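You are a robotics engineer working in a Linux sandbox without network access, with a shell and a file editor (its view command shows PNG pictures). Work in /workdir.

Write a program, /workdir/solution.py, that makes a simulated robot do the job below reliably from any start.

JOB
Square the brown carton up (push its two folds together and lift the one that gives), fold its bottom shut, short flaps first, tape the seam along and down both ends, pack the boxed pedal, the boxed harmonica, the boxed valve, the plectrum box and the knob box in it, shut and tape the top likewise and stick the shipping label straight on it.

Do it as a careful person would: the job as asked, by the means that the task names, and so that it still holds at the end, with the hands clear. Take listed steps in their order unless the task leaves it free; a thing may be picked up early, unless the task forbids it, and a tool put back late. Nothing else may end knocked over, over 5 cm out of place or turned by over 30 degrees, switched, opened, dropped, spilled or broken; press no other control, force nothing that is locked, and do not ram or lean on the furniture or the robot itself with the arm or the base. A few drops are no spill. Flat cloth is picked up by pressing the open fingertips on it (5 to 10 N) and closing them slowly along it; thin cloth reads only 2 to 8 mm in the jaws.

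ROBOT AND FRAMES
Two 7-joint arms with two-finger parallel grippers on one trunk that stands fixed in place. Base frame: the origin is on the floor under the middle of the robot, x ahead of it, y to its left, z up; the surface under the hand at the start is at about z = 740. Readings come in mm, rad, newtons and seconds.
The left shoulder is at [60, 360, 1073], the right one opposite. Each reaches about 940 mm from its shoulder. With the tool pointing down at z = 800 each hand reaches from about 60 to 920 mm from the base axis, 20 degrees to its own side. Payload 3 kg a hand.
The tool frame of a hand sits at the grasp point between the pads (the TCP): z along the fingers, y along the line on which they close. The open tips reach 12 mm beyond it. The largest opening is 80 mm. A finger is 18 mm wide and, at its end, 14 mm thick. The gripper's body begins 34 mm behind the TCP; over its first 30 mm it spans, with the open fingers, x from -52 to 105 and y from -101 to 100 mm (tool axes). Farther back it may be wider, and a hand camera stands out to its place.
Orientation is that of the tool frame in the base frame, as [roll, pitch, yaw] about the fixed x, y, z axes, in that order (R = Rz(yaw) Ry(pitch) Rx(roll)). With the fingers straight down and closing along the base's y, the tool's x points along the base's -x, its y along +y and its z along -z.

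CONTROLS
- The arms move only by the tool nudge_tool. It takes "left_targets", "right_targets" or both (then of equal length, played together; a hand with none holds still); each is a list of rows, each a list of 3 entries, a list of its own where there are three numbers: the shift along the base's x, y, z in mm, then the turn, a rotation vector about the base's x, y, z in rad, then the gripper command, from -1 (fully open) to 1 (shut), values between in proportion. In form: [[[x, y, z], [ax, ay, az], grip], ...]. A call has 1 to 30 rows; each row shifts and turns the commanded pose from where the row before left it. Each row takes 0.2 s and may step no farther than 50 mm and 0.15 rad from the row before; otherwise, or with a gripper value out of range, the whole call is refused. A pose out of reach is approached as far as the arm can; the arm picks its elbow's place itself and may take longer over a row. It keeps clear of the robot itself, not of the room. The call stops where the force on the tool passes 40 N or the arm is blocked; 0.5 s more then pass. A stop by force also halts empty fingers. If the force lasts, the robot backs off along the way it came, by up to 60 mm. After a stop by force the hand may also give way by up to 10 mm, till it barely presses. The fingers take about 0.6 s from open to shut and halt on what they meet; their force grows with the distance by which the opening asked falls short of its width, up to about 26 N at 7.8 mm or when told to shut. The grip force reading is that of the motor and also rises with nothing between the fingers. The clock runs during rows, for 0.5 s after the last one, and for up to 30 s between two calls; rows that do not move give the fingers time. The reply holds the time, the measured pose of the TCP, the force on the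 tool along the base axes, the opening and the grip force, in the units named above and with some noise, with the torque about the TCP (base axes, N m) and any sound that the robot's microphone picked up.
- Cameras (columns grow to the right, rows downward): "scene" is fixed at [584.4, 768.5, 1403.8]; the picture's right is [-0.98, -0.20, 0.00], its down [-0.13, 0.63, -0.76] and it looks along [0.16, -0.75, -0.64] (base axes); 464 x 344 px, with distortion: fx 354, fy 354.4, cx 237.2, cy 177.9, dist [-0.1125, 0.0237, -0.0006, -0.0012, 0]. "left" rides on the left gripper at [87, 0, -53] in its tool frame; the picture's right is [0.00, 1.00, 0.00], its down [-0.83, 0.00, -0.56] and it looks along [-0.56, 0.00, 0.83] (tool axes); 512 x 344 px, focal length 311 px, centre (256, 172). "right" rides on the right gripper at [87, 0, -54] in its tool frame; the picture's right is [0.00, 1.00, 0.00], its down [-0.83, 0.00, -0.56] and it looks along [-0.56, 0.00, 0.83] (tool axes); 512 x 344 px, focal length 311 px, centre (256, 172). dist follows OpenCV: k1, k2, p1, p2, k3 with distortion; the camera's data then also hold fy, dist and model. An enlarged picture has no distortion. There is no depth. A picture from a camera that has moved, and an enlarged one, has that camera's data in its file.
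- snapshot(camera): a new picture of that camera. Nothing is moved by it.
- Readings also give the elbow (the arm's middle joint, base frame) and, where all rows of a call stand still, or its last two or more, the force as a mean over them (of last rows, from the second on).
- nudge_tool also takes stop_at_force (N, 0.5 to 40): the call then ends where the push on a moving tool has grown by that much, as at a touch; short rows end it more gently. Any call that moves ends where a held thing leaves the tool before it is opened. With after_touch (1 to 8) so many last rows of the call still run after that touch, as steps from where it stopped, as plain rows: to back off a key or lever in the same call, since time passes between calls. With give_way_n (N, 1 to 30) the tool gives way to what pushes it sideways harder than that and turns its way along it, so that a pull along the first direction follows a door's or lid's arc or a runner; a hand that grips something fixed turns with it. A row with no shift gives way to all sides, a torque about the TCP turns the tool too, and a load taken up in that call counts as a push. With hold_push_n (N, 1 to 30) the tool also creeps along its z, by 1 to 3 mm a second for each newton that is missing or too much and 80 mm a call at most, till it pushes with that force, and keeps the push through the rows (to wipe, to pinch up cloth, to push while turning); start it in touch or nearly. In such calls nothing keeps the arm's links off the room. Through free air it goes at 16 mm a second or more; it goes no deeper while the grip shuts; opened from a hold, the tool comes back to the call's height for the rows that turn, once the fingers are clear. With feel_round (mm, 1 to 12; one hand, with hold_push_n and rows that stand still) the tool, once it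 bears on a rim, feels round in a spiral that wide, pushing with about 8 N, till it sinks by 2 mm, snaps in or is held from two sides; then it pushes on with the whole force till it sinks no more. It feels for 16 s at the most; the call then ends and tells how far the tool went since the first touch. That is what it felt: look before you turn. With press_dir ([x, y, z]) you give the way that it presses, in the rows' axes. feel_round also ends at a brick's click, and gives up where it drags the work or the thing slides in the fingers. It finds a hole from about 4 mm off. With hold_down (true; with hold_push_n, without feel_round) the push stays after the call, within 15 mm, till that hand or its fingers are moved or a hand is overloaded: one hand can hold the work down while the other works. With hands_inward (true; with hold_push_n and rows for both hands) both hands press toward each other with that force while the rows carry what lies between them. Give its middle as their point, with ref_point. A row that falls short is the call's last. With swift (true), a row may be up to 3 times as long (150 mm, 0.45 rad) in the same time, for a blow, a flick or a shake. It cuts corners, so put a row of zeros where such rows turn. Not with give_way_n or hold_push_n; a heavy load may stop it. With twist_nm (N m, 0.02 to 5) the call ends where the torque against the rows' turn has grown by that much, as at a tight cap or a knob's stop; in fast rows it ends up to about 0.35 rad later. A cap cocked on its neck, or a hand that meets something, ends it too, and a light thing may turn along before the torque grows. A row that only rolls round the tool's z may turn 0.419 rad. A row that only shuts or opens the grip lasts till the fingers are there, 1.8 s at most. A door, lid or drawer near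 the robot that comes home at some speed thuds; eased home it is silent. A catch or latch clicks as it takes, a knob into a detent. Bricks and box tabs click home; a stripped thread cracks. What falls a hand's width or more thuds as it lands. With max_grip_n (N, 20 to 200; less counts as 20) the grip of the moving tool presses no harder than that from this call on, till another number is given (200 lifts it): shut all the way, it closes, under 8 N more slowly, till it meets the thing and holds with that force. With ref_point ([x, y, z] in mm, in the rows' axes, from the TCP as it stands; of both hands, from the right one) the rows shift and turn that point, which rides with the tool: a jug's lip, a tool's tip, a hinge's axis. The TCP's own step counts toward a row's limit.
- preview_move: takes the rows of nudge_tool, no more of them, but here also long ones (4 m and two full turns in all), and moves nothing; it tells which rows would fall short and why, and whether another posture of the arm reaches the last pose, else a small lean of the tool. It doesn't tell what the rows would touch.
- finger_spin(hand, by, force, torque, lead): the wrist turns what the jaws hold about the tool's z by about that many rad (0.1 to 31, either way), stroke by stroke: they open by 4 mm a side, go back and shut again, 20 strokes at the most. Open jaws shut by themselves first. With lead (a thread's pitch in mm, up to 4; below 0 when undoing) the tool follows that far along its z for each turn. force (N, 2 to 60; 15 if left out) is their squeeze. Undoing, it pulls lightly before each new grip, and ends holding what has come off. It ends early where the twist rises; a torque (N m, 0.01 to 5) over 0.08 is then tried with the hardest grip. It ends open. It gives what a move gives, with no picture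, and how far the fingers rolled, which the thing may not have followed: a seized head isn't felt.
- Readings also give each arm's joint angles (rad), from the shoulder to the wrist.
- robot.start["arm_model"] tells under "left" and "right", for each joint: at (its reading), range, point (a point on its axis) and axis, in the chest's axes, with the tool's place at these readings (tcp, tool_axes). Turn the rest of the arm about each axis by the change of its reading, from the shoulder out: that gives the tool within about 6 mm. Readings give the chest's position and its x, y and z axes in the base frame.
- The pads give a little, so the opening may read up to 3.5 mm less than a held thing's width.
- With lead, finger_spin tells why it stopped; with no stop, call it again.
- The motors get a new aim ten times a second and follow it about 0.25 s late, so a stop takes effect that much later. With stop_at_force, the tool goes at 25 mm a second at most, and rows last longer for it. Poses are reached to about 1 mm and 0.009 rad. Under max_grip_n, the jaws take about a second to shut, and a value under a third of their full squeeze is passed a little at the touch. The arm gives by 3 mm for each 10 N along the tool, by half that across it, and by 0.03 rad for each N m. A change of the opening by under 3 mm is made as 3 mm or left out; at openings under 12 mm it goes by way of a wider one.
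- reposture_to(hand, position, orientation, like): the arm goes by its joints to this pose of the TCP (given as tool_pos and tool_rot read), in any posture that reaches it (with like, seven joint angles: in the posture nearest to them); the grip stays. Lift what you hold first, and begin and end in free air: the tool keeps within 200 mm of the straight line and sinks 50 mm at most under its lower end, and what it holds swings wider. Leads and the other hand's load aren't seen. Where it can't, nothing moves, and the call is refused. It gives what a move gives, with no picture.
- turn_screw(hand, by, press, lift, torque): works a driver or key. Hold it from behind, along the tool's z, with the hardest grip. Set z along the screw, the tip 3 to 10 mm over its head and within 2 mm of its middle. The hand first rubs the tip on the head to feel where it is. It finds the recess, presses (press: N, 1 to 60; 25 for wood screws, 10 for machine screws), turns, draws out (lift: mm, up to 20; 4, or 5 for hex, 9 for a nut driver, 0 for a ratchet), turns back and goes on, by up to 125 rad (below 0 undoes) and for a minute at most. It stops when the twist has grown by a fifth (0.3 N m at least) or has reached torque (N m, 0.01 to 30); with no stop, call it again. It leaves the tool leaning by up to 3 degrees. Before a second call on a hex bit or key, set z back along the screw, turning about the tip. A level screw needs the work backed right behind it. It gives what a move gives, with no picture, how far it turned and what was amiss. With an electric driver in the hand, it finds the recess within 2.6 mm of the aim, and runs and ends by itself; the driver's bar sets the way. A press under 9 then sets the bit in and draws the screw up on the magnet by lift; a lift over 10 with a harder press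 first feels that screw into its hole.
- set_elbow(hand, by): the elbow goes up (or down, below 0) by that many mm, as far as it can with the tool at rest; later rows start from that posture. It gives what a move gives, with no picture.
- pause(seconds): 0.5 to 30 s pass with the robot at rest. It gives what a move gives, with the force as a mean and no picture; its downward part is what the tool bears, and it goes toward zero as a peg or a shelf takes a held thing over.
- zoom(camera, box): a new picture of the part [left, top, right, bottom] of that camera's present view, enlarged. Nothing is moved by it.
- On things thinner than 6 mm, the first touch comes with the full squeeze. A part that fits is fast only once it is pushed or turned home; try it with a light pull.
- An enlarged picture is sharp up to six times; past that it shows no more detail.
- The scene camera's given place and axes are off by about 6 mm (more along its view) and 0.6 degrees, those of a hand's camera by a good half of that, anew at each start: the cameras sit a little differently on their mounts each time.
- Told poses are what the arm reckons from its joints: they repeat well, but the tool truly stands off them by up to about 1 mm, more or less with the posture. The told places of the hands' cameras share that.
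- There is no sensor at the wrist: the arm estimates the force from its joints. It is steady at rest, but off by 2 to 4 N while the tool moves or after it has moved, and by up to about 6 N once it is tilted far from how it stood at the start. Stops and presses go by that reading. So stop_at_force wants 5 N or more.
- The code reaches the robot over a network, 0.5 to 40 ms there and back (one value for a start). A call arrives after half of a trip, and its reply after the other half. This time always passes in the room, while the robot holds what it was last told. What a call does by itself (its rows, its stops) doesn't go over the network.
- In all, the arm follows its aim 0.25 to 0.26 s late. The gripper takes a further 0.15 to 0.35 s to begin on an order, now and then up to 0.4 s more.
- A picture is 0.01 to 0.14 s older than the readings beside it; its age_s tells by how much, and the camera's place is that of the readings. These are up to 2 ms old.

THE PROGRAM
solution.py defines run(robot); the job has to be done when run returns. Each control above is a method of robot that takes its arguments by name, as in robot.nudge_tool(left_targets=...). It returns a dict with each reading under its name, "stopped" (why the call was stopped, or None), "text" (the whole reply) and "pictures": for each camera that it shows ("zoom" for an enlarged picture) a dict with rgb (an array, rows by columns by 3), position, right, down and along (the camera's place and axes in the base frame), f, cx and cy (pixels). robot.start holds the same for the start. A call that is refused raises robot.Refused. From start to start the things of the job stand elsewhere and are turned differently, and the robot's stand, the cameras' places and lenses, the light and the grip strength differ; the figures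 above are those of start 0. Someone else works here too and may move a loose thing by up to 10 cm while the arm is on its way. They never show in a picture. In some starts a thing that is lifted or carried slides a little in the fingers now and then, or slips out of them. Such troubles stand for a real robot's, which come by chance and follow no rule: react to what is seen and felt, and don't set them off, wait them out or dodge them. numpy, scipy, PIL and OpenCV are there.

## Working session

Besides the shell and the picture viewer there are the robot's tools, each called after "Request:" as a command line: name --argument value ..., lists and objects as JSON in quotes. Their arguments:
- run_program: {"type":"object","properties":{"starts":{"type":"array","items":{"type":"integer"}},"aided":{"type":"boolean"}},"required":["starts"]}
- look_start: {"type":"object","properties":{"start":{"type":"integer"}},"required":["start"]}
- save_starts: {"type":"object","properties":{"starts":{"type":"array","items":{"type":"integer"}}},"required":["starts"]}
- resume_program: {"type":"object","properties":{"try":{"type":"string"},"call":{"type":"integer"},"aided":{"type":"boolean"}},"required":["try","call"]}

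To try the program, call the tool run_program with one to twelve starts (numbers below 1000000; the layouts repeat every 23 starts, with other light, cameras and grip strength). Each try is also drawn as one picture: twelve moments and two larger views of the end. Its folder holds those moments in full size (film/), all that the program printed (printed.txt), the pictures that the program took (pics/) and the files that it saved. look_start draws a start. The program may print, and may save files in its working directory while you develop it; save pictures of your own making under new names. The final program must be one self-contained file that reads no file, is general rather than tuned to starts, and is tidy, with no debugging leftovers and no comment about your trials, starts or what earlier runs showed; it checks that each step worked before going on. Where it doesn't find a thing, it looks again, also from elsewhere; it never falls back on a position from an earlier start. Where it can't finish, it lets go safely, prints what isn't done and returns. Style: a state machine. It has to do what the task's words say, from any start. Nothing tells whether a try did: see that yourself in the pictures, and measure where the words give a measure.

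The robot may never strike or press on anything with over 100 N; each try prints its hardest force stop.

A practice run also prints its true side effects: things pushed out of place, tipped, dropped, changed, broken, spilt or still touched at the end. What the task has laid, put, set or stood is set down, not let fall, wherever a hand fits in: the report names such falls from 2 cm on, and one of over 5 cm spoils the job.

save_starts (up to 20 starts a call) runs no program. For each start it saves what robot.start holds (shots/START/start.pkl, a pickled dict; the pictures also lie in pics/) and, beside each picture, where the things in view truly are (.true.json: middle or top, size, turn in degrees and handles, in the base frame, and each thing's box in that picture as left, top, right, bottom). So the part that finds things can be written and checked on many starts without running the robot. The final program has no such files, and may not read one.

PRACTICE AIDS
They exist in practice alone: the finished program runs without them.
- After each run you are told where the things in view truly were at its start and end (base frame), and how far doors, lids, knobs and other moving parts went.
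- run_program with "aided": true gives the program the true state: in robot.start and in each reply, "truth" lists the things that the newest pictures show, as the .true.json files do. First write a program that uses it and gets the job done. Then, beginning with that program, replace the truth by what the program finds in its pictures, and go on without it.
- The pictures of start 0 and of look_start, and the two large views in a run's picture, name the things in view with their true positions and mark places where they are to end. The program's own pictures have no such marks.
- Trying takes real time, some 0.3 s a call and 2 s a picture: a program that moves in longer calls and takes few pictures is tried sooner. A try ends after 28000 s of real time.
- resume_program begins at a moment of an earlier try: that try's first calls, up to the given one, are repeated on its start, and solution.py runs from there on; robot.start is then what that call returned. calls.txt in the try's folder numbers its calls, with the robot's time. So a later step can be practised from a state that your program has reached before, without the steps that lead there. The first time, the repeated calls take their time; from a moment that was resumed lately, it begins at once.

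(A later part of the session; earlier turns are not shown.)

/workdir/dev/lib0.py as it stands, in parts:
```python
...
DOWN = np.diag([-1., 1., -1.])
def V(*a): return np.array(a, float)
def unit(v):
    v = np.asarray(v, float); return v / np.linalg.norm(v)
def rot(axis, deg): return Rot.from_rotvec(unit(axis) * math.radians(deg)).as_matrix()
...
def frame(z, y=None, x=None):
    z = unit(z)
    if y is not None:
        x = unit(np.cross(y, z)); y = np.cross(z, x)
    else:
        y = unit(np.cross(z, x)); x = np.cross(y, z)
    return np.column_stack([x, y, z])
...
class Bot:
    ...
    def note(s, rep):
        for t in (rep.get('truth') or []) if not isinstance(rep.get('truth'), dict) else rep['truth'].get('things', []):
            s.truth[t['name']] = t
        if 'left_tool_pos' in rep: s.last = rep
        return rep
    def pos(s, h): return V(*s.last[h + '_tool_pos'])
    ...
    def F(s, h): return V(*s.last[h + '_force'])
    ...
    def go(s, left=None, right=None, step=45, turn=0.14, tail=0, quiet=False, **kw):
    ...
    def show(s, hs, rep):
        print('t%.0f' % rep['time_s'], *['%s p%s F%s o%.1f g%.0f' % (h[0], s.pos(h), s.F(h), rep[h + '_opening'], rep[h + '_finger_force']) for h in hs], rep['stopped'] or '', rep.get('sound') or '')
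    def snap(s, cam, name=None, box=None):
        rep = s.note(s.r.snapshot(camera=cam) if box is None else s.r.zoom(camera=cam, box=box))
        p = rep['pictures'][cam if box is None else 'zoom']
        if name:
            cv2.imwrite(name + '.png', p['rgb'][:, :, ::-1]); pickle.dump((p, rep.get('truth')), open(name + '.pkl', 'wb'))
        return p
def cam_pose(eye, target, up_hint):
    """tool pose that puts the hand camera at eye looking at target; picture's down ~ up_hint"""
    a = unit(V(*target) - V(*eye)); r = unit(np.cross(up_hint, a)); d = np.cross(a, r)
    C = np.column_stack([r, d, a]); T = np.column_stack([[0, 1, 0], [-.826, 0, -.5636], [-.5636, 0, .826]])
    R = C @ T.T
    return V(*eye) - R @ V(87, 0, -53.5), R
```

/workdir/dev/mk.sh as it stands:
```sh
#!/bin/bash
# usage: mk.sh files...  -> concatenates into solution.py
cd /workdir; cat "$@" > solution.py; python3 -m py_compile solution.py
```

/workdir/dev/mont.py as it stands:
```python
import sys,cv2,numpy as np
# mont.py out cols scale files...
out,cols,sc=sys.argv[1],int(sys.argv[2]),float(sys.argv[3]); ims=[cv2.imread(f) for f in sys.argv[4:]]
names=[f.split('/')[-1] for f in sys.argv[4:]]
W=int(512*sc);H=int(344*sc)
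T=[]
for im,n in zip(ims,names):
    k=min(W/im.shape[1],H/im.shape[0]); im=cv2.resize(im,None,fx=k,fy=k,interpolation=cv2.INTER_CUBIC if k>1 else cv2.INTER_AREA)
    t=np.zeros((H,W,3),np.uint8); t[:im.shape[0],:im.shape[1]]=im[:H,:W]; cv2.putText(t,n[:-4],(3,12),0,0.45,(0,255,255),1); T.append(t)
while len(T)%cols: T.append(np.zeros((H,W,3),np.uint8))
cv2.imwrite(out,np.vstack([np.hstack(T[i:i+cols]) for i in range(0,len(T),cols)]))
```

View /workdir/tmp/a.png

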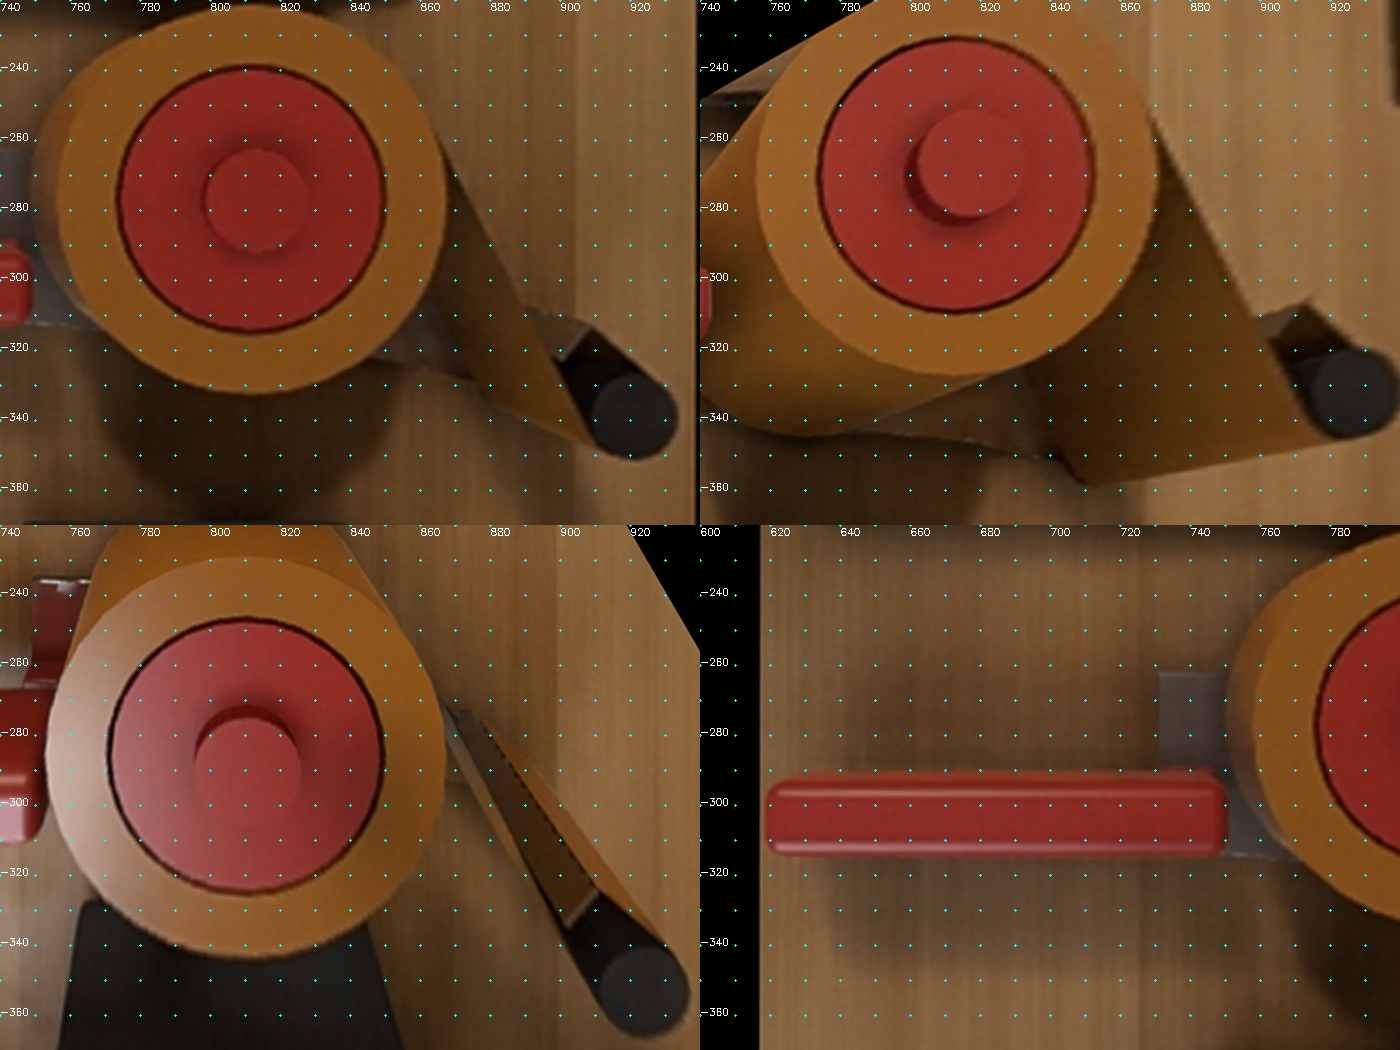

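```bash
cd /workdir; cat >> dev/lib0.py <<'EOF'
def angles(b):
    return {n.replace('brown carton ', ''): t['now'] for n, t in b.truth.items() if 'now' in t}
def report(b, cam='scene', name=None, box=None):
    b.truth = {}
    b.snap(cam, name, box); c = b.truth.get('brown carton')
    print('  >', name, c and (c['centre'], c['yaw'], c['tilt']), ' '.join('%s=%.0f' % (''.join(w[:2] for w in k.split()), v) for k, v in sorted(angles(b).items())))
EOF
cat > dev/e3.py <<'EOF'
def run(robot):
    b = Bot(robot)
    c = b.truth['brown carton']; o = V(c['centre'][0], c['centre'][1], 740)
    Q = rot(Z, c['yaw'] + 90); A, B = Q @ Y, Q @ X
    P = lambda a, bb, z: o + a * A + bb * B + z * Z
    RL = frame(-Z, x=A); RL = rot(B, -8) @ RL
    RR = rot(A, -15) @ frame(-Z, x=-A)
    b.go(left=(P(127, 0, 120), RL, 40), right=(P(-277, -20, 120), RR, 0))
    b.go(left=(P(127, 0, 15),), right=(P(-277, -20, 17),), step=25)
    b.go(left=(P(121, 0, 15),), step=25)
    b.go(right=(P(-255, -20, 17),), step=3, stop_at_force=12)
    report(b, name='s0')
    p0 = b.pos('right')
    for ths in [(4, 6, 8, 10), (15, 20, 25, 30), (35, 40, 45, 50, 55, 60)]:
        b.go(right=[(p0 + A * 150 * (1 - math.cos(math.radians(t))) + Z * 150 * (math.sin(math.radians(t)) - .035),) for t in ths], step=8)
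        print(b.F('left'))
        report(b, name='s%d' % ths[-1])
    b.go(right=(b.pos('right') - A * 30 + Z * 10,), step=5)
    report(b, name='rel')
    b.go(right=(b.pos('right') - A * 30 + Z * 50,), step=5)
    robot.pause(seconds=3)
    report(b, name='rel2')
EOF
dev/mk.sh dev/lib0.py dev/e3.py
```

```text
(no output)
```

Request:
run_program --starts '[0]' --aided true

```text
start 0: the program ran to its end; ended at 22 s after 16 calls; force stops 0; side effects: none; picture: runs/005_start0/film.png
truly, at the start (base frame, mm): brown carton middle [740.0, 44.0, 742.0], turned -88.0 degrees; boxed pedal middle [875.0, 295.0, 764.0], turned -90.0 degrees; brown carton inside top [695.0, 42.0, 818.0], turned -88.0 degrees; boxed harmonica middle [795.0, 295.0, 757.0], turned -90.0 degrees; boxed valve middle [725.0, 295.0, 759.0], turned -90.0 degrees; plectrum box middle [655.0, 337.0, 756.0], turned -90.0 degrees; knob box middle [655.0, 253.0, 758.0], turned -90.0 degrees; shipping label middle [774.0, -450.0, 815.0], turned -90.0 degrees; brown carton back bottom flap middle [657.0, -109.0, 751.0], turned to 0.0 degrees (shut 90.0, open 0.0); red tape gun middle [770.0, -290.0, 769.0], turned 0.0 degrees; brown carton back wall middle [745.0, -106.0, 751.0], turned to 178.0 degrees (shut 90.0, open 0.0); brown carton back top flap middle [834.0, -103.0, 751.0], turned to 0.0 degrees (shut 90.0, open 0.0); brown carton left bottom flap middle [654.0, 76.0, 748.0], turned to 0.0 degrees (shut 90.0, open 0.0); goods board middle [765.0, 295.0, 744.0], turned -90.0 degrees; brown carton front bottom flap middle [651.0, 40.0, 742.0], turned to 0.0 degrees (shut 90.0, open 0.0); label feeder middle [800.0, -450.0, 777.0], turned -90.0 degrees
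truly, at the end (base frame, mm): brown carton middle [741.0, 51.0, 742.0], turned -88.0 degrees; boxed pedal middle [875.0, 295.0, 764.0], turned -90.0 degrees; brown carton inside top [697.0, 50.0, 818.0], turned -88.0 degrees; boxed harmonica middle [795.0, 295.0, 757.0], turned -90.0 degrees; boxed valve middle [725.0, 295.0, 759.0], turned -90.0 degrees; plectrum box middle [655.0, 337.0, 756.0], turned -90.0 degrees; knob box middle [655.0, 253.0, 758.0], turned -90.0 degrees; shipping label middle [774.0, -450.0, 815.0], turned -90.0 degrees; brown carton left wall middle [740.0, 86.0, 748.0], turned to 2.0 degrees (shut 90.0, open 0.0); brown carton left bottom flap middle [655.0, 83.0, 748.0], turned to 0.0 degrees (shut 90.0, open 0.0); brown carton left top flap middle [825.0, 89.0, 748.0], turned to 0.0 degrees (shut 90.0, open 0.0); goods board middle [765.0, 295.0, 744.0], turned -90.0 degrees; brown carton front bottom flap middle [652.0, 48.0, 742.0], turned to 0.0 degrees (shut 90.0, open 0.0); brown carton front top flap middle [830.0, 54.0, 742.0], turned to 0.0 degrees (shut 90.0, open 0.0); red tape gun middle [770.0, -290.0, 769.0], turned 0.0 degrees; brown carton right wall middle [748.0, -134.0, 744.0], turned to 2.0 degrees (shut 90.0, open 0.0)
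truly, parts that move: brown carton back bottom flap turns from 90 (shut) to 0 (open) degrees: 0 at the start, 0 to 0 on the way, 0 at the end; brown carton back wall turns from 90 (shut) to 0 (open) degrees: 178 at the start, 178 to 178 on the way, 178 at the end; brown carton back top flap turns from 90 (shut) to 0 (open) degrees: 0 at the start, 0 to 0 on the way, 0 at the end; brown carton left bottom flap turns from 90 (shut) to 0 (open) degrees: 0 at the start, 0 to 0 on the way, 0 at the end; brown carton front bottom flap turns from 90 (shut) to 0 (open) degrees: 0 at the start, 0 to 0 on the way, 0 at the end; brown carton left wall turns from 90 (shut) to 0 (open) degrees: 2 at the start, 2 to 2 on the way, 2 at the end; brown carton left top flap turns from 90 (shut) to 0 (open) degrees: 0 at the start, 0 to 0 on the way, 0 at the end; brown carton front top flap turns from 90 (shut) to 0 (open) degrees: 0 at the start, 0 to 0 on the way, 0 at the end
t3 l p[735.3 170.4 859.5] F[0.  1.  0.3] o40.0 g0 r p[ 730.5 -233.5  860.4] F[-0.8 -1.2 -3.4] o0.0 g20  
t4 l p[735.7 170.6 755.5] F[0.7 1.1 1.2] o40.0 g0 r p[ 729.  -234.   757.1] F[ 0.9 -1.6 -0.9] o0.0 g21  
t5 l p[735.7 165.5 754. ] F[0.8 0.6 1.5] o40.0 g0  
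t8 r p[ 730.  -217.4  757. ] F[-1.4 -2.4 -1.8] o0.0 g20 stopped in row 8 (right hand): the force on the tool changed by as much as was asked; the commanded pose now lies on the row's line, as far along as the tool got 
  > s0 ([741.0, 52.0, 742.0], -88.0, 0) babofl=0 bawa=178 frbofl=0 lebofl=0 letofl=0 lewa=2
t9 r p[ 729.  -215.7  776.9] F[-1.2 -0.3 -3.4] o0.0 g20  
[ 2.  -0.2 -1.1]
  > s10 ([741.0, 51.0, 742.0], -88.0, 0) babofl=0 bawa=178 frbofl=0 lebofl=0 letofl=0 lewa=2
t11 r p[ 728.8 -196.9  827.4] F[-0.1 -1.  -2.9] o0.0 g20  
[ 2.7  0.6 -1.6]
  > s30 ([741.0, 51.0, 742.0], -88.0, 0) babofl=0 bawa=178 frbofl=0 lebofl=0 letofl=0 lewa=2
t14 r p[ 727.9 -141.8  881.1] F[-1.1 -2.  -2.6] o0.0 g20  
[ 2.7  0.6 -1.7]
  > s60 ([741.0, 51.0, 742.0], -88.0, 0) babofl=0 bawa=178 frbofl=0 frtofl=0 lebofl=0 letofl=0 lewa=2
t16 r p[ 728.  -172.6  891. ] F[-0.8  1.3 -3.5] o0.0 g21  
  > rel ([741.0, 51.0, 742.0], -88.0, 0) babofl=0 bawa=178 frbofl=0 frtofl=0 lebofl=0 letofl=0 lewa=2
t19 r p[ 729.9 -203.2  940.7] F[-1.9  0.3 -2.3] o0.0 g21  
  > rel2 ([741.0, 51.0, 742.0], -88.0, 0) bawa=178 frbofl=0 frtofl=0 lebofl=0 letofl=0 lewa=2
```

```bash
cd /workdir; python3 - <<'EOF'
s=open('dev/e3.py').read()
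s=s.replace("""    report(b, name='s0')
    p0 = b.pos('right')
    for ths in [(4, 6, 8, 10), (15, 20, 25, 30), (35, 40, 45, 50, 55, 60)]:
        b.go(right=[(p0 + A * 150""","""    p0 = b.pos('right')
    for k in (2, 4, 6):
        b.go(right=(p0 + k * A,), tail=2); print(b.F('left'))
    report(b, name='s0')
    for ths in [(3, 4), (6, 8, 10), (15, 20, 25, 30), (35, 40, 45, 50, 55, 60)]:
        b.go(right=[(p0 + 6 * A + A * 150""")
open('dev/e3.py','w').write(s)
EOF
dev/mk.sh dev/lib0.py dev/e3.py
```

```text
(no output)
```

Request:
run_program --starts '[0]' --aided true

```text
start 0: the program ran to its end; ended at 25 s after 21 calls; force stops 1, the hardest at 41 N; side effects: none; picture: runs/006_start0/film.png
truly, at the start (base frame, mm): brown carton middle [740.0, 44.0, 742.0], turned -88.0 degrees; boxed pedal middle [875.0, 295.0, 764.0], turned -90.0 degrees; brown carton inside top [695.0, 42.0, 818.0], turned -88.0 degrees; boxed harmonica middle [795.0, 295.0, 757.0], turned -90.0 degrees; boxed valve middle [725.0, 295.0, 759.0], turned -90.0 degrees; plectrum box middle [655.0, 337.0, 756.0], turned -90.0 degrees; knob box middle [655.0, 253.0, 758.0], turned -90.0 degrees; shipping label middle [774.0, -450.0, 815.0], turned -90.0 degrees; brown carton back bottom flap middle [657.0, -109.0, 751.0], turned to 0.0 degrees (shut 90.0, open 0.0); red tape gun middle [770.0, -290.0, 769.0], turned 0.0 degrees; brown carton back wall middle [745.0, -106.0, 751.0], turned to 178.0 degrees (shut 90.0, open 0.0); brown carton back top flap middle [834.0, -103.0, 751.0], turned to 0.0 degrees (shut 90.0, open 0.0); brown carton left bottom flap middle [654.0, 76.0, 748.0], turned to 0.0 degrees (shut 90.0, open 0.0); goods board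 middle [765.0, 295.0, 744.0], turned -90.0 degrees; brown carton front bottom flap middle [651.0, 40.0, 742.0], turned to 0.0 degrees (shut 90.0, open 0.0); label feeder middle [800.0, -450.0, 777.0], turned -90.0 degrees
truly, at the end (base frame, mm): brown carton middle [742.0, 67.0, 742.0], turned -88.0 degrees; boxed pedal middle [875.0, 295.0, 764.0], turned -90.0 degrees; brown carton inside top [698.0, 65.0, 819.0], turned -88.0 degrees; boxed harmonica middle [795.0, 295.0, 757.0], turned -90.0 degrees; boxed valve middle [725.0, 295.0, 759.0], turned -90.0 degrees; plectrum box middle [655.0, 337.0, 756.0], turned -90.0 degrees; knob box middle [655.0, 253.0, 758.0], turned -90.0 degrees; shipping label middle [774.0, -450.0, 815.0], turned -90.0 degrees; brown carton left wall middle [741.0, 102.0, 748.0], turned to 2.0 degrees (shut 90.0, open 0.0); goods board middle [765.0, 295.0, 744.0], turned -90.0 degrees; brown carton left top flap middle [826.0, 104.0, 748.0], turned to 0.1 degrees (shut 90.0, open 0.0); brown carton left bottom flap middle [656.0, 99.0, 748.0], turned to 0.1 degrees (shut 90.0, open 0.0); brown carton front top flap middle [831.0, 69.0, 742.0], turned to -0.0 degrees (shut 90.0, open 0.0); brown carton front bottom flap middle [654.0, 64.0, 742.0], turned to -0.0 degrees (shut 90.0, open 0.0); red tape gun middle [770.0, -290.0, 769.0], turned 0.0 degrees; brown carton right wall middle [748.0, -119.0, 744.0], turned to 2.0 degrees (shut 90.0, open 0.0)
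truly, parts that move: brown carton back bottom flap turns from 90 (shut) to 0 (open) degrees: 0 at the start, 0 to 0 on the way, 0 at the end; brown carton back wall turns from 90 (shut) to 0 (open) degrees: 178 at the start, 178 to 178 on the way, 178 at the end; brown carton back top flap turns from 90 (shut) to 0 (open) degrees: 0 at the start, 0 to 0 on the way, 0 at the end; brown carton left bottom flap turns from 90 (shut) to 0 (open) degrees: 0 at the start, 0 to 0.1 on the way, 0.1 at the end; brown carton front bottom flap turns from 90 (shut) to 0 (open) degrees: 0 at the start, -0.1 to 0 on the way, -0 at the end; brown carton left wall turns from 90 (shut) to 0 (open) degrees: 2 at the start, 2 to 2 on the way, 2 at the end; brown carton left top flap turns from 90 (shut) to 0 (open) degrees: 0 at the start, 0 to 0.1 on the way, 0.1 at the end; brown carton front top flap turns from 90 (shut) to 0 (open) degrees: 0 at the start, -0.1 to 0 on the way, -0 at the end
t3 l p[735.6 170.2 859.3] F[-0.1  0.1  0.6] o40.0 g0 r p[ 729.7 -234.   860. ] F[ 0.1 -1.8 -3. ] o0.0 g20  
t5 l p[735.1 171.1 755.3] F[ 3.9  0.  -0.5] o40.0 g0 r p[ 730.2 -232.7  757.1] F[-0.8 -1.2 -1.8] o0.0 g20  
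t5 l p[736.3 165.1 755. ] F[0.9 1.3 0.8] o40.0 g0  
t8 r p[ 729.3 -219.2  757.3] F[-1.3 -2.8 -2.5] o0.0 g20 stopped in row 8 (right hand): the force on the tool changed by as much as was asked; the commanded pose now lies on the row's line, as far along as the tool got 
t9 r p[ 729.1 -218.7  757.3] F[-2.2 -5.1 -1.9] o0.0 g20  
[ 0.9  1.7 -1.1]
t10 r p[ 729.2 -216.9  757.4] F[-0.8 -7.7 -1.6] o0.0 g20  
[ 0.9  3.4 -0.1]
t11 r p[ 729.8 -215.3  757.2] F[ -1.5 -10.1  -1.4] o0.0 g21  
[0.1 7.4 0.2]
  > s0 ([741.0, 54.0, 742.0], -88.0, 0) babofl=0 bawa=178 frtofl=0 lebofl=0 letofl=0 lewa=2
t12 r p[ 728.6 -213.9  761. ] F[ -0.9 -12.7  -4.4] o0.0 g20  
[ 0.5  8.7 -0.4]
  > s4 ([741.0, 55.0, 743.0], -88.0, 1) babofl=0 bawa=178 frtofl=0 lebofl=0 letofl=0 lewa=2
t13 r p[ 729.1 -212.1  778.4] F[ -1.6 -14.   -3. ] o0.0 g21  
[ 0.4 10.7 -0.6]
  > s10 ([741.0, 57.0, 748.0], -88.0, 3) babofl=0 bawa=178 frtofl=0 lebofl=0 letofl=0 lewa=2
t15 r p[ 730.3 -200.1  829.6] F[ -0.5 -26.   -1.3] o0.0 g20  
[-0.7 18.   1.2]
  > s30 ([742.0, 63.0, 763.0], -88.0, 11) babofl=0 bawa=178 frbofl=0 frtofl=0 lebofl=0 letofl=0 lewa=2
t17 r p[ 729.4 -189.   844.9] F[-0.2 -1.  -2.3] o5.2 g0 stopped in row 6 (right hand): the force on the tool passed its limit at 41 N (the readings are from after the stop); the commanded pose is now the measured one 
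[ 1.1 -1.3 -2.2]
  > s60 ([742.0, 67.0, 743.0], -88.0, 1) bawa=178 frbofl=-0 frtofl=-0 lebofl=0 letofl=0 lewa=2
t19 r p[ 730.2 -219.8  855.3] F[-1.8  0.5 -1.3] o0.0 g0  
  > rel ([742.0, 67.0, 742.0], -88.0, 0) bawa=178 frbofl=-0 frtofl=-0 lebofl=0 letofl=0 lewa=2
t22 r p[ 731.9 -249.9  905.1] F[-1.6  0.4 -2.4] o0.0 g0  
  > rel2 ([742.0, 67.0, 742.0], -88.0, 0) bawa=178 frbofl=-0 frtofl=-0 lebofl=0 letofl=0 lewa=2
```

```bash
cd /workdir; cat >> dev/lib0.py <<'EOF'
def look(b, h, name, eye, target, down, half=60):
    b.go(**{h: cam_pose(eye, target, down)}, quiet=True)
    rep = b.note(b.r.snapshot(camera=h)); p = rep['pictures'][h]
    d = V(*target) - p['position']; u = p['cx'] + p['f'] * (d @ p['right']) / (d @ p['along']); v = p['cy'] + p['f'] * (d @ p['down']) / (d @ p['along'])
    u = np.clip(u, half, 512 - half); v = np.clip(v, half * .67, 344 - half * .67)
    return b.snap(h, name, [int(u - half), int(v - half * .67), int(u + half), int(v + half * .67)])
EOF
cat > dev/e4.py <<'EOF'
def run(robot):
    b = Bot(robot)
    look(b, 'right', 'a', (600, -215, 900), (700, -217, 749), X, 45)
    look(b, 'right', 'b', (610, -300, 890), (705, -217, 749), unit(V(1,1,0)), 45)
    b.go(right=((600,-300,1000),DOWN))
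    look(b, 'left', 'c', (590, 240, 880), (690, 152, 745), unit(V(1,-1,0)), 45)
    look(b, 'left', 'd', (480, 30, 850), (620, 0, 745), X, 80)
EOF
dev/mk.sh dev/lib0.py dev/e4.py
```

```text
(no output)
```

Request:
run_program --starts '[0]' --aided true

```text
start 0: the program ran to its end; ended at 9 s after 13 calls; force stops 0; side effects: none; picture: runs/007_start0/film.png
truly, at the start (base frame, mm): brown carton middle [740.0, 44.0, 742.0], turned -88.0 degrees; boxed pedal middle [875.0, 295.0, 764.0], turned -90.0 degrees; brown carton inside top [695.0, 42.0, 818.0], turned -88.0 degrees; boxed harmonica middle [795.0, 295.0, 757.0], turned -90.0 degrees; boxed valve middle [725.0, 295.0, 759.0], turned -90.0 degrees; plectrum box middle [655.0, 337.0, 756.0], turned -90.0 degrees; knob box middle [655.0, 253.0, 758.0], turned -90.0 degrees; shipping label middle [774.0, -450.0, 815.0], turned -90.0 degrees; brown carton back bottom flap middle [657.0, -109.0, 751.0], turned to 0.0 degrees (shut 90.0, open 0.0); red tape gun middle [770.0, -290.0, 769.0], turned 0.0 degrees; brown carton back wall middle [745.0, -106.0, 751.0], turned to 178.0 degrees (shut 90.0, open 0.0); brown carton back top flap middle [834.0, -103.0, 751.0], turned to 0.0 degrees (shut 90.0, open 0.0); brown carton left bottom flap middle [654.0, 76.0, 748.0], turned to 0.0 degrees (shut 90.0, open 0.0); goods board middle [765.0, 295.0, 744.0], turned -90.0 degrees; brown carton front bottom flap middle [651.0, 40.0, 742.0], turned to 0.0 degrees (shut 90.0, open 0.0); label feeder middle [800.0, -450.0, 777.0], turned -90.0 degrees
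truly, at the end (base frame, mm): brown carton middle [740.0, 44.0, 742.0], turned -88.0 degrees; boxed pedal middle [875.0, 295.0, 764.0], turned -90.0 degrees; brown carton inside top [695.0, 42.0, 818.0], turned -88.0 degrees; boxed harmonica middle [795.0, 295.0, 757.0], turned -90.0 degrees; boxed valve middle [725.0, 295.0, 759.0], turned -90.0 degrees; plectrum box middle [655.0, 337.0, 756.0], turned -90.0 degrees; knob box middle [655.0, 253.0, 758.0], turned -90.0 degrees; shipping label middle [774.0, -450.0, 815.0], turned -90.0 degrees; brown carton front bottom flap middle [651.0, 40.0, 742.0], turned to 0.0 degrees (shut 90.0, open 0.0); brown carton left bottom flap middle [654.0, 76.0, 748.0], turned to 0.0 degrees (shut 90.0, open 0.0); brown carton back bottom flap middle [657.0, -109.0, 751.0], turned to 0.0 degrees (shut 90.0, open 0.0); brown carton left wall middle [739.0, 79.0, 748.0], turned to 2.0 degrees (shut 90.0, open 0.0); brown carton right bottom flap middle [662.0, -144.0, 744.0], turned to -0.0 degrees (shut 90.0, open 0.0); brown carton back wall middle [745.0, -106.0, 751.0], turned to 178.0 degrees (shut 90.0, open 0.0); brown carton right wall middle [747.0, -141.0, 744.0], turned to 2.0 degrees (shut 90.0, open 0.0); brown carton left top flap middle [824.0, 82.0, 748.0], turned to 0.0 degrees (shut 90.0, open 0.0)
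truly, parts that move: brown carton back bottom flap turns from 90 (shut) to 0 (open) degrees: 0 at the start, 0 to 0 on the way, 0 at the end; brown carton back wall turns from 90 (shut) to 0 (open) degrees: 178 at the start, 178 to 178 on the way, 178 at the end; brown carton back top flap turns from 90 (shut) to 0 (open) degrees: 0 at the start, 0 to 0 on the way, 0 at the end; brown carton left bottom flap turns from 90 (shut) to 0 (open) degrees: 0 at the start, 0 to 0 on the way, 0 at the end; brown carton front bottom flap turns from 90 (shut) to 0 (open) degrees: 0 at the start, 0 to 0 on the way, 0 at the end; brown carton left wall turns from 90 (shut) to 0 (open) degrees: 2 at the start, 2 to 2 on the way, 2 at the end; brown carton right bottom flap turns from 90 (shut) to 0 (open) degrees: -0 at the start, -0 to -0 on the way, -0 at the end; brown carton right wall turns from 90 (shut) to 0 (open) degrees: 2 at the start, 2 to 2 on the way, 2 at the end
t5 r p[ 599.4 -300.5 1000.1] F[-2.3 -0.4 -2.4] o80.0 g0
```

```bash
cd /workdir/runs/007_start0; python3 ../../dev/mont.py /workdir/tmp/a.png 2 1.1 a.png b.png c.png d.png
```

```text
(no output)
```

View /workdir/tmp/a.png

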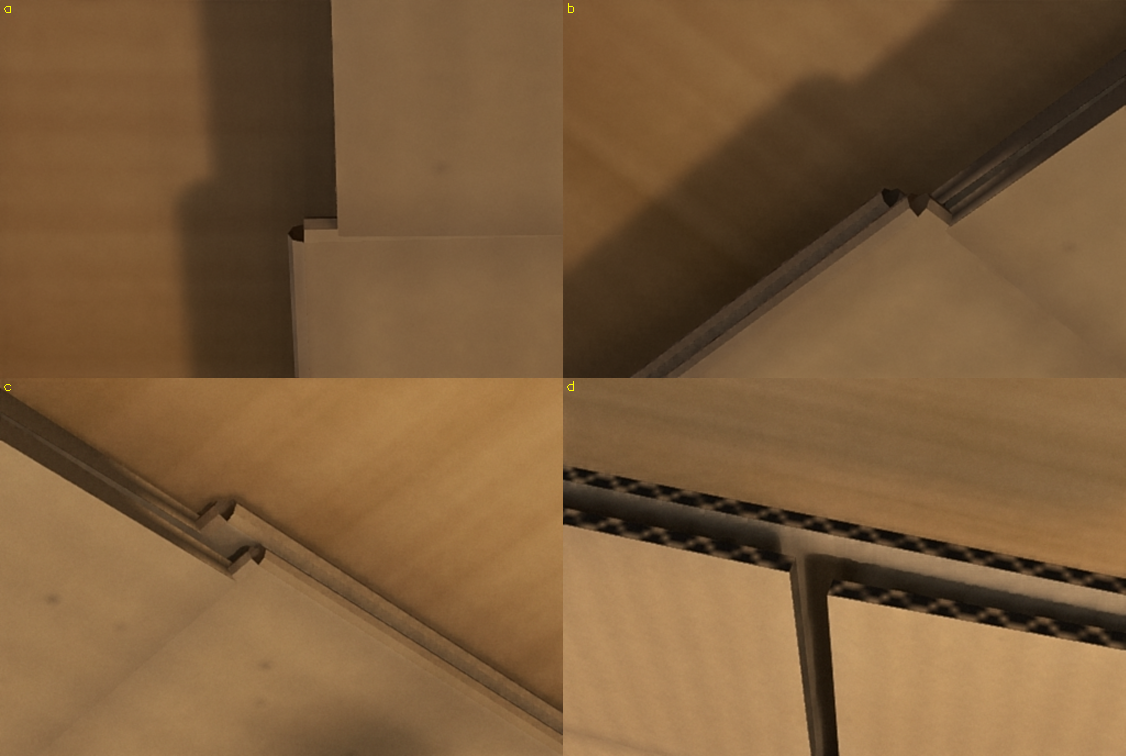

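```bash
cd /workdir; cat > dev/e5.py <<'EOF'
def st(b, tag):
    b.truth = {}; b.snap('scene'); c = b.truth.get('brown carton'); a = angles(b)
    print(tag, 'F%.0f/%.0f' % (b.F('left')[1], b.F('right')[1]), 'z%.1f' % b.pos('right')[2], c and (c['centre'][2], c['tilt']), a.get('left wall'), a.get('back wall'), end=' | ')
def run(robot):
    b = Bot(robot)
    for tl, tr, force in ((8, 8, 30), (0, 0, 30), (8, -8, 30), (-8, 8, 30)):
        b.snap('scene')
        c = b.truth['brown carton']; o = V(c['centre'][0], c['centre'][1], 740)
        Q = rot(Z, c['yaw'] + 90); A, B = Q @ Y, Q @ X
        P = lambda a, bb, z: o + a * A + bb * B + z * Z
        RL = rot(B, -tl) @ frame(-Z, x=A)
        RR = rot(B, -tr) @ rot(A, -15) @ frame(-Z, x=-A)
        b.go(left=(P(127, 0, 60), RL, 40), right=(P(-277, -20, 60), RR, 0), quiet=True)
        b.go(left=(P(127, 0, 15),), right=(P(-277, -20, 17),), step=25, quiet=True)
        b.go(left=(P(113, 0, 15),), step=5, quiet=True)
        b.go(right=(P(-255, -20, 17),), step=3, stop_at_force=8, quiet=True)
        p0 = b.pos('right'); k = 0
        while -b.F('right')[1] < force - 1.5 and k < 30:
            k += min(6, (force + b.F('right')[1]) / 2.5); b.go(right=(p0 + k * A,), tail=2, quiet=True)
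        print('\n', tl, tr, 'k', k); st(b, 'push')
        for dz in (3, 7, 14):
            rep = b.go(right=(p0 + k * A + dz * Z,), step=1.5, tail=2, quiet=True); st(b, 'up%d' % dz)
        b.go(right=(p0 + k * A,), step=5, quiet=True)
        b.go(right=(p0 - 8 * A,), step=5, quiet=True)
        b.go(left=(P(127, 0, 60),), right=(P(-285, -20, 60),), quiet=True)
EOF
dev/mk.sh dev/lib0.py dev/e5.py
```

```text
(no output)
```

Request:
run_program --starts '[0]' --aided true

```text
start 0: the program ran to its end; ended at 75 s after 76 calls; force stops 0; side effects: none; picture: runs/008_start0/film.png
truly, at the start (base frame, mm): brown carton middle [740.0, 44.0, 742.0], turned -88.0 degrees; boxed pedal middle [875.0, 295.0, 764.0], turned -90.0 degrees; brown carton inside top [695.0, 42.0, 818.0], turned -88.0 degrees; boxed harmonica middle [795.0, 295.0, 757.0], turned -90.0 degrees; boxed valve middle [725.0, 295.0, 759.0], turned -90.0 degrees; plectrum box middle [655.0, 337.0, 756.0], turned -90.0 degrees; knob box middle [655.0, 253.0, 758.0], turned -90.0 degrees; shipping label middle [774.0, -450.0, 815.0], turned -90.0 degrees; brown carton back bottom flap middle [657.0, -109.0, 751.0], turned to 0.0 degrees (shut 90.0, open 0.0); red tape gun middle [770.0, -290.0, 769.0], turned 0.0 degrees; brown carton back wall middle [745.0, -106.0, 751.0], turned to 178.0 degrees (shut 90.0, open 0.0); brown carton back top flap middle [834.0, -103.0, 751.0], turned to 0.0 degrees (shut 90.0, open 0.0); brown carton left bottom flap middle [654.0, 76.0, 748.0], turned to 0.0 degrees (shut 90.0, open 0.0); goods board middle [765.0, 295.0, 744.0], turned -90.0 degrees; brown carton front bottom flap middle [651.0, 40.0, 742.0], turned to 0.0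 degrees (shut 90.0, open 0.0); label feeder middle [800.0, -450.0, 777.0], turned -90.0 degrees
truly, at the end (base frame, mm): brown carton middle [737.0, 36.0, 742.0], turned -88.0 degrees; boxed pedal middle [875.0, 295.0, 764.0], turned -90.0 degrees; brown carton inside top [692.0, 34.0, 818.0], turned -88.0 degrees; boxed harmonica middle [795.0, 295.0, 757.0], turned -90.0 degrees; boxed valve middle [725.0, 295.0, 759.0], turned -90.0 degrees; plectrum box middle [655.0, 337.0, 756.0], turned -90.0 degrees; knob box middle [655.0, 253.0, 758.0], turned -90.0 degrees; red tape gun middle [770.0, -290.0, 769.0], turned 0.0 degrees; brown carton left wall middle [736.0, 71.0, 748.0], turned to 2.0 degrees (shut 90.0, open 0.0); brown carton right wall middle [743.0, -149.0, 744.0], turned to 2.0 degrees (shut 90.0, open 0.0); brown carton right bottom flap middle [658.0, -152.0, 745.0], turned to 0.3 degrees (shut 90.0, open 0.0); brown carton left bottom flap middle [651.0, 68.0, 748.0], turned to 0.0 degrees (shut 90.0, open 0.0); brown carton left top flap middle [821.0, 74.0, 748.0], turned to 0.2 degrees (shut 90.0, open 0.0); brown carton back wall middle [742.0, -114.0, 751.0], turned to 178.0 degrees (shut 90.0, open 0.0); goods board middle [765.0, 295.0, 744.0], turned -90.0 degrees; brown carton back bottom flap middle [653.0, -117.0, 751.0], turned to 0.1 degrees (shut 90.0, open 0.0)
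truly, parts that move: brown carton back bottom flap turns from 90 (shut) to 0 (open) degrees: 0 at the start, 0 to 0.1 on the way, 0.1 at the end; brown carton back wall turns from 90 (shut) to 0 (open) degrees: 178 at the start, 171.9 to 178 on the way, 178 at the end; brown carton back top flap turns from 90 (shut) to 0 (open) degrees: 0 at the start, 0 to 0 on the way, 0 at the end; brown carton left bottom flap turns from 90 (shut) to 0 (open) degrees: 0 at the start, 0 to 0.1 on the way, 0 at the end; brown carton front bottom flap turns from 90 (shut) to 0 (open) degrees: 0 at the start, 0 to 0.4 on the way, 0.4 at the end; brown carton left wall turns from 90 (shut) to 0 (open) degrees: 2 at the start, 2 to 8.1 on the way, 2 at the end; brown carton left top flap turns from 90 (shut) to 0 (open) degrees: 0 at the start, 0 to 0.2 on the way, 0.2 at the end; brown carton front top flap turns from 90 (shut) to 0 (open) degrees: 0 at the start, 0 to 0 on the way, 0 at the end

 8 8 k 20.28
push F26/-31 z757.6 (742.0, 0) 2.0 178.0 | up3 F28/-33 z758.0 (742.0, 0) 2.0 178.0 | up7 F29/-34 z764.6 (742.0, 0) 4.8 175.2 | up14 F30/-33 z773.5 (742.0, 0) 8.1 171.9 | 
 0 0 k 19.32
push F25/-29 z756.2 (742.0, 0) 2.0 178.0 | up3 F27/-32 z756.7 (742.0, 0) 2.2 177.8 | up7 F28/-32 z764.0 (742.0, 0) 5.0 175.0 | up14 F29/-32 z771.5 (742.0, 0) 7.9 172.1 | 
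 8 -8 k 20.4
push F24/-30 z757.1 (742.0, 0) 2.0 178.0 | up3 F27/-33 z760.5 (743.0, 1) 2.0 178.0 | up7 F30/-35 z765.5 (744.0, 1) 2.1 177.9 | up14 F30/-34 z772.2 (742.0, 0) 7.8 172.2 | 
 -8 8 k 20.12
push F25/-31 z757.0 (742.0, 0) 2.0 178.0 | up3 F29/-33 z758.4 (742.0, 0) 2.4 177.6 | up7 F31/-36 z763.9 (742.0, 0) 4.6 175.4 | up14 F32/-33 z771.4 (742.0, 0) 7.5 172.6 |
```

```bash
cd /workdir; cat > dev/e3.py <<'EOF'
def run(robot):
    b = Bot(robot)
    c = b.truth['brown carton']; o = V(c['centre'][0], c['centre'][1], 740)
    Q = rot(Z, c['yaw'] + 90); A, B = Q @ Y, Q @ X
    P = lambda a, bb, z: o + a * A + bb * B + z * Z
    RL = frame(-Z, x=A); RL = rot(B, -8) @ RL
    RR = rot(A, -15) @ frame(-Z, x=-A)
    b.go(left=(P(127, 0, 120), RL, 40), right=(P(-277, -20, 120), RR, 0), quiet=True)
    b.go(left=(P(127, 0, 15),), right=(P(-277, -20, 17),), step=25, quiet=True)
    b.go(left=(P(117, 0, 15),), step=25)
    b.go(right=(P(-255, -20, 17),), step=3, stop_at_force=8)
    def rel(d, n=1, tail=2):
        rep = b.note(robot.nudge_tool(right_targets=[[(d / n).tolist(), [0, 0, 0], 1]] * n + [[[0, 0, 0], [0, 0, 0], 1]] * tail)); b.show(['left', 'right'], rep)
    rel(5 * A); rel(0 * A); rel(5 * A); rel(0 * A)
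    while b.F('right')[1] > -28: rel(2 * A)
    rel(20 * Z, 10); report(b, name='s10')
    rel(30 * Z, 10); report(b, name='s20')
    p0 = P(-269, -20, 17)
    arc = lambda ths: [(p0 + A * 150 * (1 - math.cos(math.radians(t))) + Z * 150 * (math.sin(math.radians(t)) - .035),) for t in ths]
    for ths in [(25, 30, 35, 40), (45, 50, 55, 60)]:
        b.go(right=arc(ths), step=8); print(b.F('left'))
        report(b, name='s%d' % ths[-1])
    b.go(right=arc((55, 50, 45)), step=5)
    report(b, name='rel')
    b.go(right=arc((40, 35, 30)), step=5)
    robot.pause(seconds=3)
    report(b, name='rel2')
EOF
dev/mk.sh dev/lib0.py dev/e3.py
```

```text
(no output)
```

Request:
run_program --starts '[0]' --aided true

```text
start 0: the program ran to its end; ended at 41 s after 31 calls; force stops 0; side effects: order carton right is still touched; order carton left is still touched; picture: runs/009_start0/film.png
truly, at the start (base frame, mm): brown carton middle [740.0, 44.0, 742.0], turned -88.0 degrees; boxed pedal middle [875.0, 295.0, 764.0], turned -90.0 degrees; brown carton inside top [695.0, 42.0, 818.0], turned -88.0 degrees; boxed harmonica middle [795.0, 295.0, 757.0], turned -90.0 degrees; boxed valve middle [725.0, 295.0, 759.0], turned -90.0 degrees; plectrum box middle [655.0, 337.0, 756.0], turned -90.0 degrees; knob box middle [655.0, 253.0, 758.0], turned -90.0 degrees; shipping label middle [774.0, -450.0, 815.0], turned -90.0 degrees; brown carton back bottom flap middle [657.0, -109.0, 751.0], turned to 0.0 degrees (shut 90.0, open 0.0); red tape gun middle [770.0, -290.0, 769.0], turned 0.0 degrees; brown carton back wall middle [745.0, -106.0, 751.0], turned to 178.0 degrees (shut 90.0, open 0.0); brown carton back top flap middle [834.0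, -103.0, 751.0], turned to 0.0 degrees (shut 90.0, open 0.0); brown carton left bottom flap middle [654.0, 76.0, 748.0], turned to 0.0 degrees (shut 90.0, open 0.0); goods board middle [765.0, 295.0, 744.0], turned -90.0 degrees; brown carton front bottom flap middle [651.0, 40.0, 742.0], turned to 0.0 degrees (shut 90.0, open 0.0); label feeder middle [800.0, -450.0, 777.0], turned -90.0 degrees
truly, at the end (base frame, mm): brown carton middle [740.0, 43.0, 742.0], turned -88.0 degrees; boxed pedal middle [875.0, 295.0, 764.0], turned -90.0 degrees; brown carton inside top [696.0, 41.0, 819.0], turned -88.0 degrees; boxed harmonica middle [795.0, 295.0, 757.0], turned -90.0 degrees; boxed valve middle [725.0, 295.0, 759.0], turned -90.0 degrees; plectrum box middle [655.0, 337.0, 756.0], turned -90.0 degrees; knob box middle [655.0, 253.0, 758.0], turned -90.0 degrees; brown carton left wall middle [739.0, 91.0, 786.0], turned to 32.9 degrees (shut 90.0, open 0.0); brown carton right wall middle [747.0, -131.0, 783.0], turned to 32.9 degrees (shut 90.0, open 0.0); brown carton right bottom flap middle [662.0, -134.0, 783.0], turned to -0.0 degrees (shut 90.0, open 0.0); brown carton left top flap middle [823.0, 94.0, 786.0], turned to 0.0 degrees (shut 90.0, open 0.0); brown carton left bottom flap middle [654.0, 88.0, 786.0], turned to 0.0 degrees (shut 90.0, open 0.0); red tape gun middle [770.0, -290.0, 769.0], turned 0.0 degrees; brown carton back wall middle [745.0, -83.0, 827.0], turned to 147.1 degrees (shut 90.0, open 0.0); goods board middle [765.0, 295.0, 744.0], turned -90.0 degrees; brown carton right top flap middle [832.0, -128.0, 783.0], turned to -0.0 degrees (shut 90.0, open 0.0)
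truly, parts that move: brown carton back bottom flap turns from 90 (shut) to 0 (open) degrees: 0 at the start, 0 to 0 on the way, 0 at the end; brown carton back wall turns from 90 (shut) to 0 (open) degrees: 178 at the start, 118.9 to 178 on the way, 147.1 at the end; brown carton back top flap turns from 90 (shut) to 0 (open) degrees: 0 at the start, 0 to 0 on the way, 0 at the end; brown carton left bottom flap turns from 90 (shut) to 0 (open) degrees: 0 at the start, 0 to 0 on the way, 0 at the end; brown carton front bottom flap turns from 90 (shut) to 0 (open) degrees: 0 at the start, 0 to 0 on the way, 0 at the end; brown carton left wall turns from 90 (shut) to 0 (open) degrees: 2 at the start, 2 to 61.1 on the way, 32.9 at the end; brown carton left top flap turns from 90 (shut) to 0 (open) degrees: 0 at the start, 0 to 0 on the way, 0 at the end; brown carton front top flap turns from 90 (shut) to 0 (open) degrees: 0 at the start, 0 to 0 on the way, 0 at the end
54.9] F[0.8 2.6 0.1] o40.0 g0 r p[ 729.4 -223.5  756.8] F[ 0.7 -6.2 -1.3] o0.0 g21  
t10 l p[736.7 168.4 754.8] F[0.6 6.7 1.3] o40.0 g0 r p[ 730.1 -220.6  756.7] F[  0.7 -11.3  -0.8] o0.0 g20  
t12 l p[736.7 168.4 754.8] F[0.6 6.7 1.3] o40.0 g0 r p[ 730.1 -220.5  756.7] F[  0.7 -11.3  -0.8] o0.0 g21  
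t13 l p[736.8 169.3 754.7] F[1.5 8.3 1.1] o40.0 g0 r p[ 730.2 -219.6  756.7] F[  0.3 -13.6  -1.2] o0.0 g20  
t14 l p[737.  170.3 754.8] F[ 1.5 10.4  1.3] o40.0 g0 r p[ 730.  -218.7  757. ] F[  0.2 -15.7  -0.8] o0.0 g20  
t15 l p[737.2 171.1 755. ] F[ 0.7 11.9  1.5] o40.0 g0 r p[ 730.1 -217.9  757. ] F[  0.1 -16.9  -1.1] o0.0 g20  
t16 l p[737.3 171.9 754.6] F[ 0.5 12.9  1.4] o40.0 g0 r p[ 729.9 -217.   757.1] F[ -0.1 -18.8  -1.3] o0.0 g20  
t17 l p[737.5 172.7 755. ] F[ 0.9 14.6  1.7] o40.0 g0 r p[ 729.7 -216.1  757. ] F[ -0.3 -20.2  -0.6] o0.0 g21  
t18 l p[737.8 173.6 754.9] F[ 0.5 16.9  1.1] o40.0 g0 r p[ 729.7 -214.9  756.9] F[  0.2 -21.4  -0.5] o0.0 g20  
t19 l p[737.7 174.6 754.8] F[ 1.4 17.9  1.3] o40.0 g0 r p[ 730.5 -214.1  756.9] F[ -1.3 -23.3   0.2] o0.0 g20  
t20 l p[737.7 175.4 754.8] F[ 2.  19.2  1.5] o40.0 g0 r p[ 729.8 -213.3  756.9] F[ -1.2 -24.9   0. ] o0.0 g21  
t22 l p[737.9 176.6 755. ] F[ 2.  21.3  0.8] o40.0 g0 r p[ 729.7 -212.   756.9] F[ -0.8 -27.2  -1.1] o0.0 g20  
t23 l p[738.1 177.4 754.9] F[ 1.9 22.7  0.9] o40.0 g0 r p[ 730.  -211.1  756.9] F[ -0.8 -28.8  -0.6] o0.0 g20  
t26 l p[738.1 177.8 754.9] F[ 1.9 23.3  0.9] o40.0 g0 r p[ 729.8 -209.   776.1] F[ -0.2 -24.8  -2.1] o0.0 g21  
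  > s10 ([742.0, 58.0, 742.0], -88.0, 0) babofl=0 bawa=171 frbofl=0 lebofl=0 letofl=0 lewa=10
t28 l p[737.6 174.8 755. ] F[ 1.1 17.7 -0.1] o40.0 g0 r p[ 729.7 -204.6  808.7] F[  0.1 -19.5   0.6] o0.0 g20  
  > s20 ([741.0, 54.0, 742.0], -88.0, 0) babofl=0 bawa=158 frbofl=0 lebofl=0 letofl=0 lewa=22
t31 r p[ 728.1 -185.8  848.5] F[-0.6 -9.7  0.6] o0.0 g21  
[ 2.  11.7  0.4]
  > s40 ([741.0, 48.0, 742.0], -88.0, 0) babofl=0 bawa=138 frbofl=0 lebofl=0 letofl=0 lewa=42
t33 r p[ 726.5 -150.1  880.6] F[ -1.5 -10.4   0.2] o0.0 g20  
[ 1.4  7.3 -1.3]
  > s60 ([740.0, 45.0, 742.0], -88.0, 0) babofl=0 bawa=119 frbofl=0 frtofl=0 lebofl=0 letofl=0 lewa=61
t35 r p[ 726.3 -178.7  856.6] F[-0.3 -2.4  1. ] o0.0 g21  
  > rel ([740.0, 43.0, 742.0], -88.0, 0) babofl=0 bawa=132 frbofl=0 frtofl=0 lebofl=0 letofl=0 lewa=48
t38 r p[ 729.4 -204.6  826.8] F[-2.9  0.4 -2.3] o0.0 g20  
  > rel2 ([740.0, 43.0, 742.0], -88.0, 0) babofl=0 bawa=147 frtofl=0 lebofl=0 letofl=0 lewa=33
```

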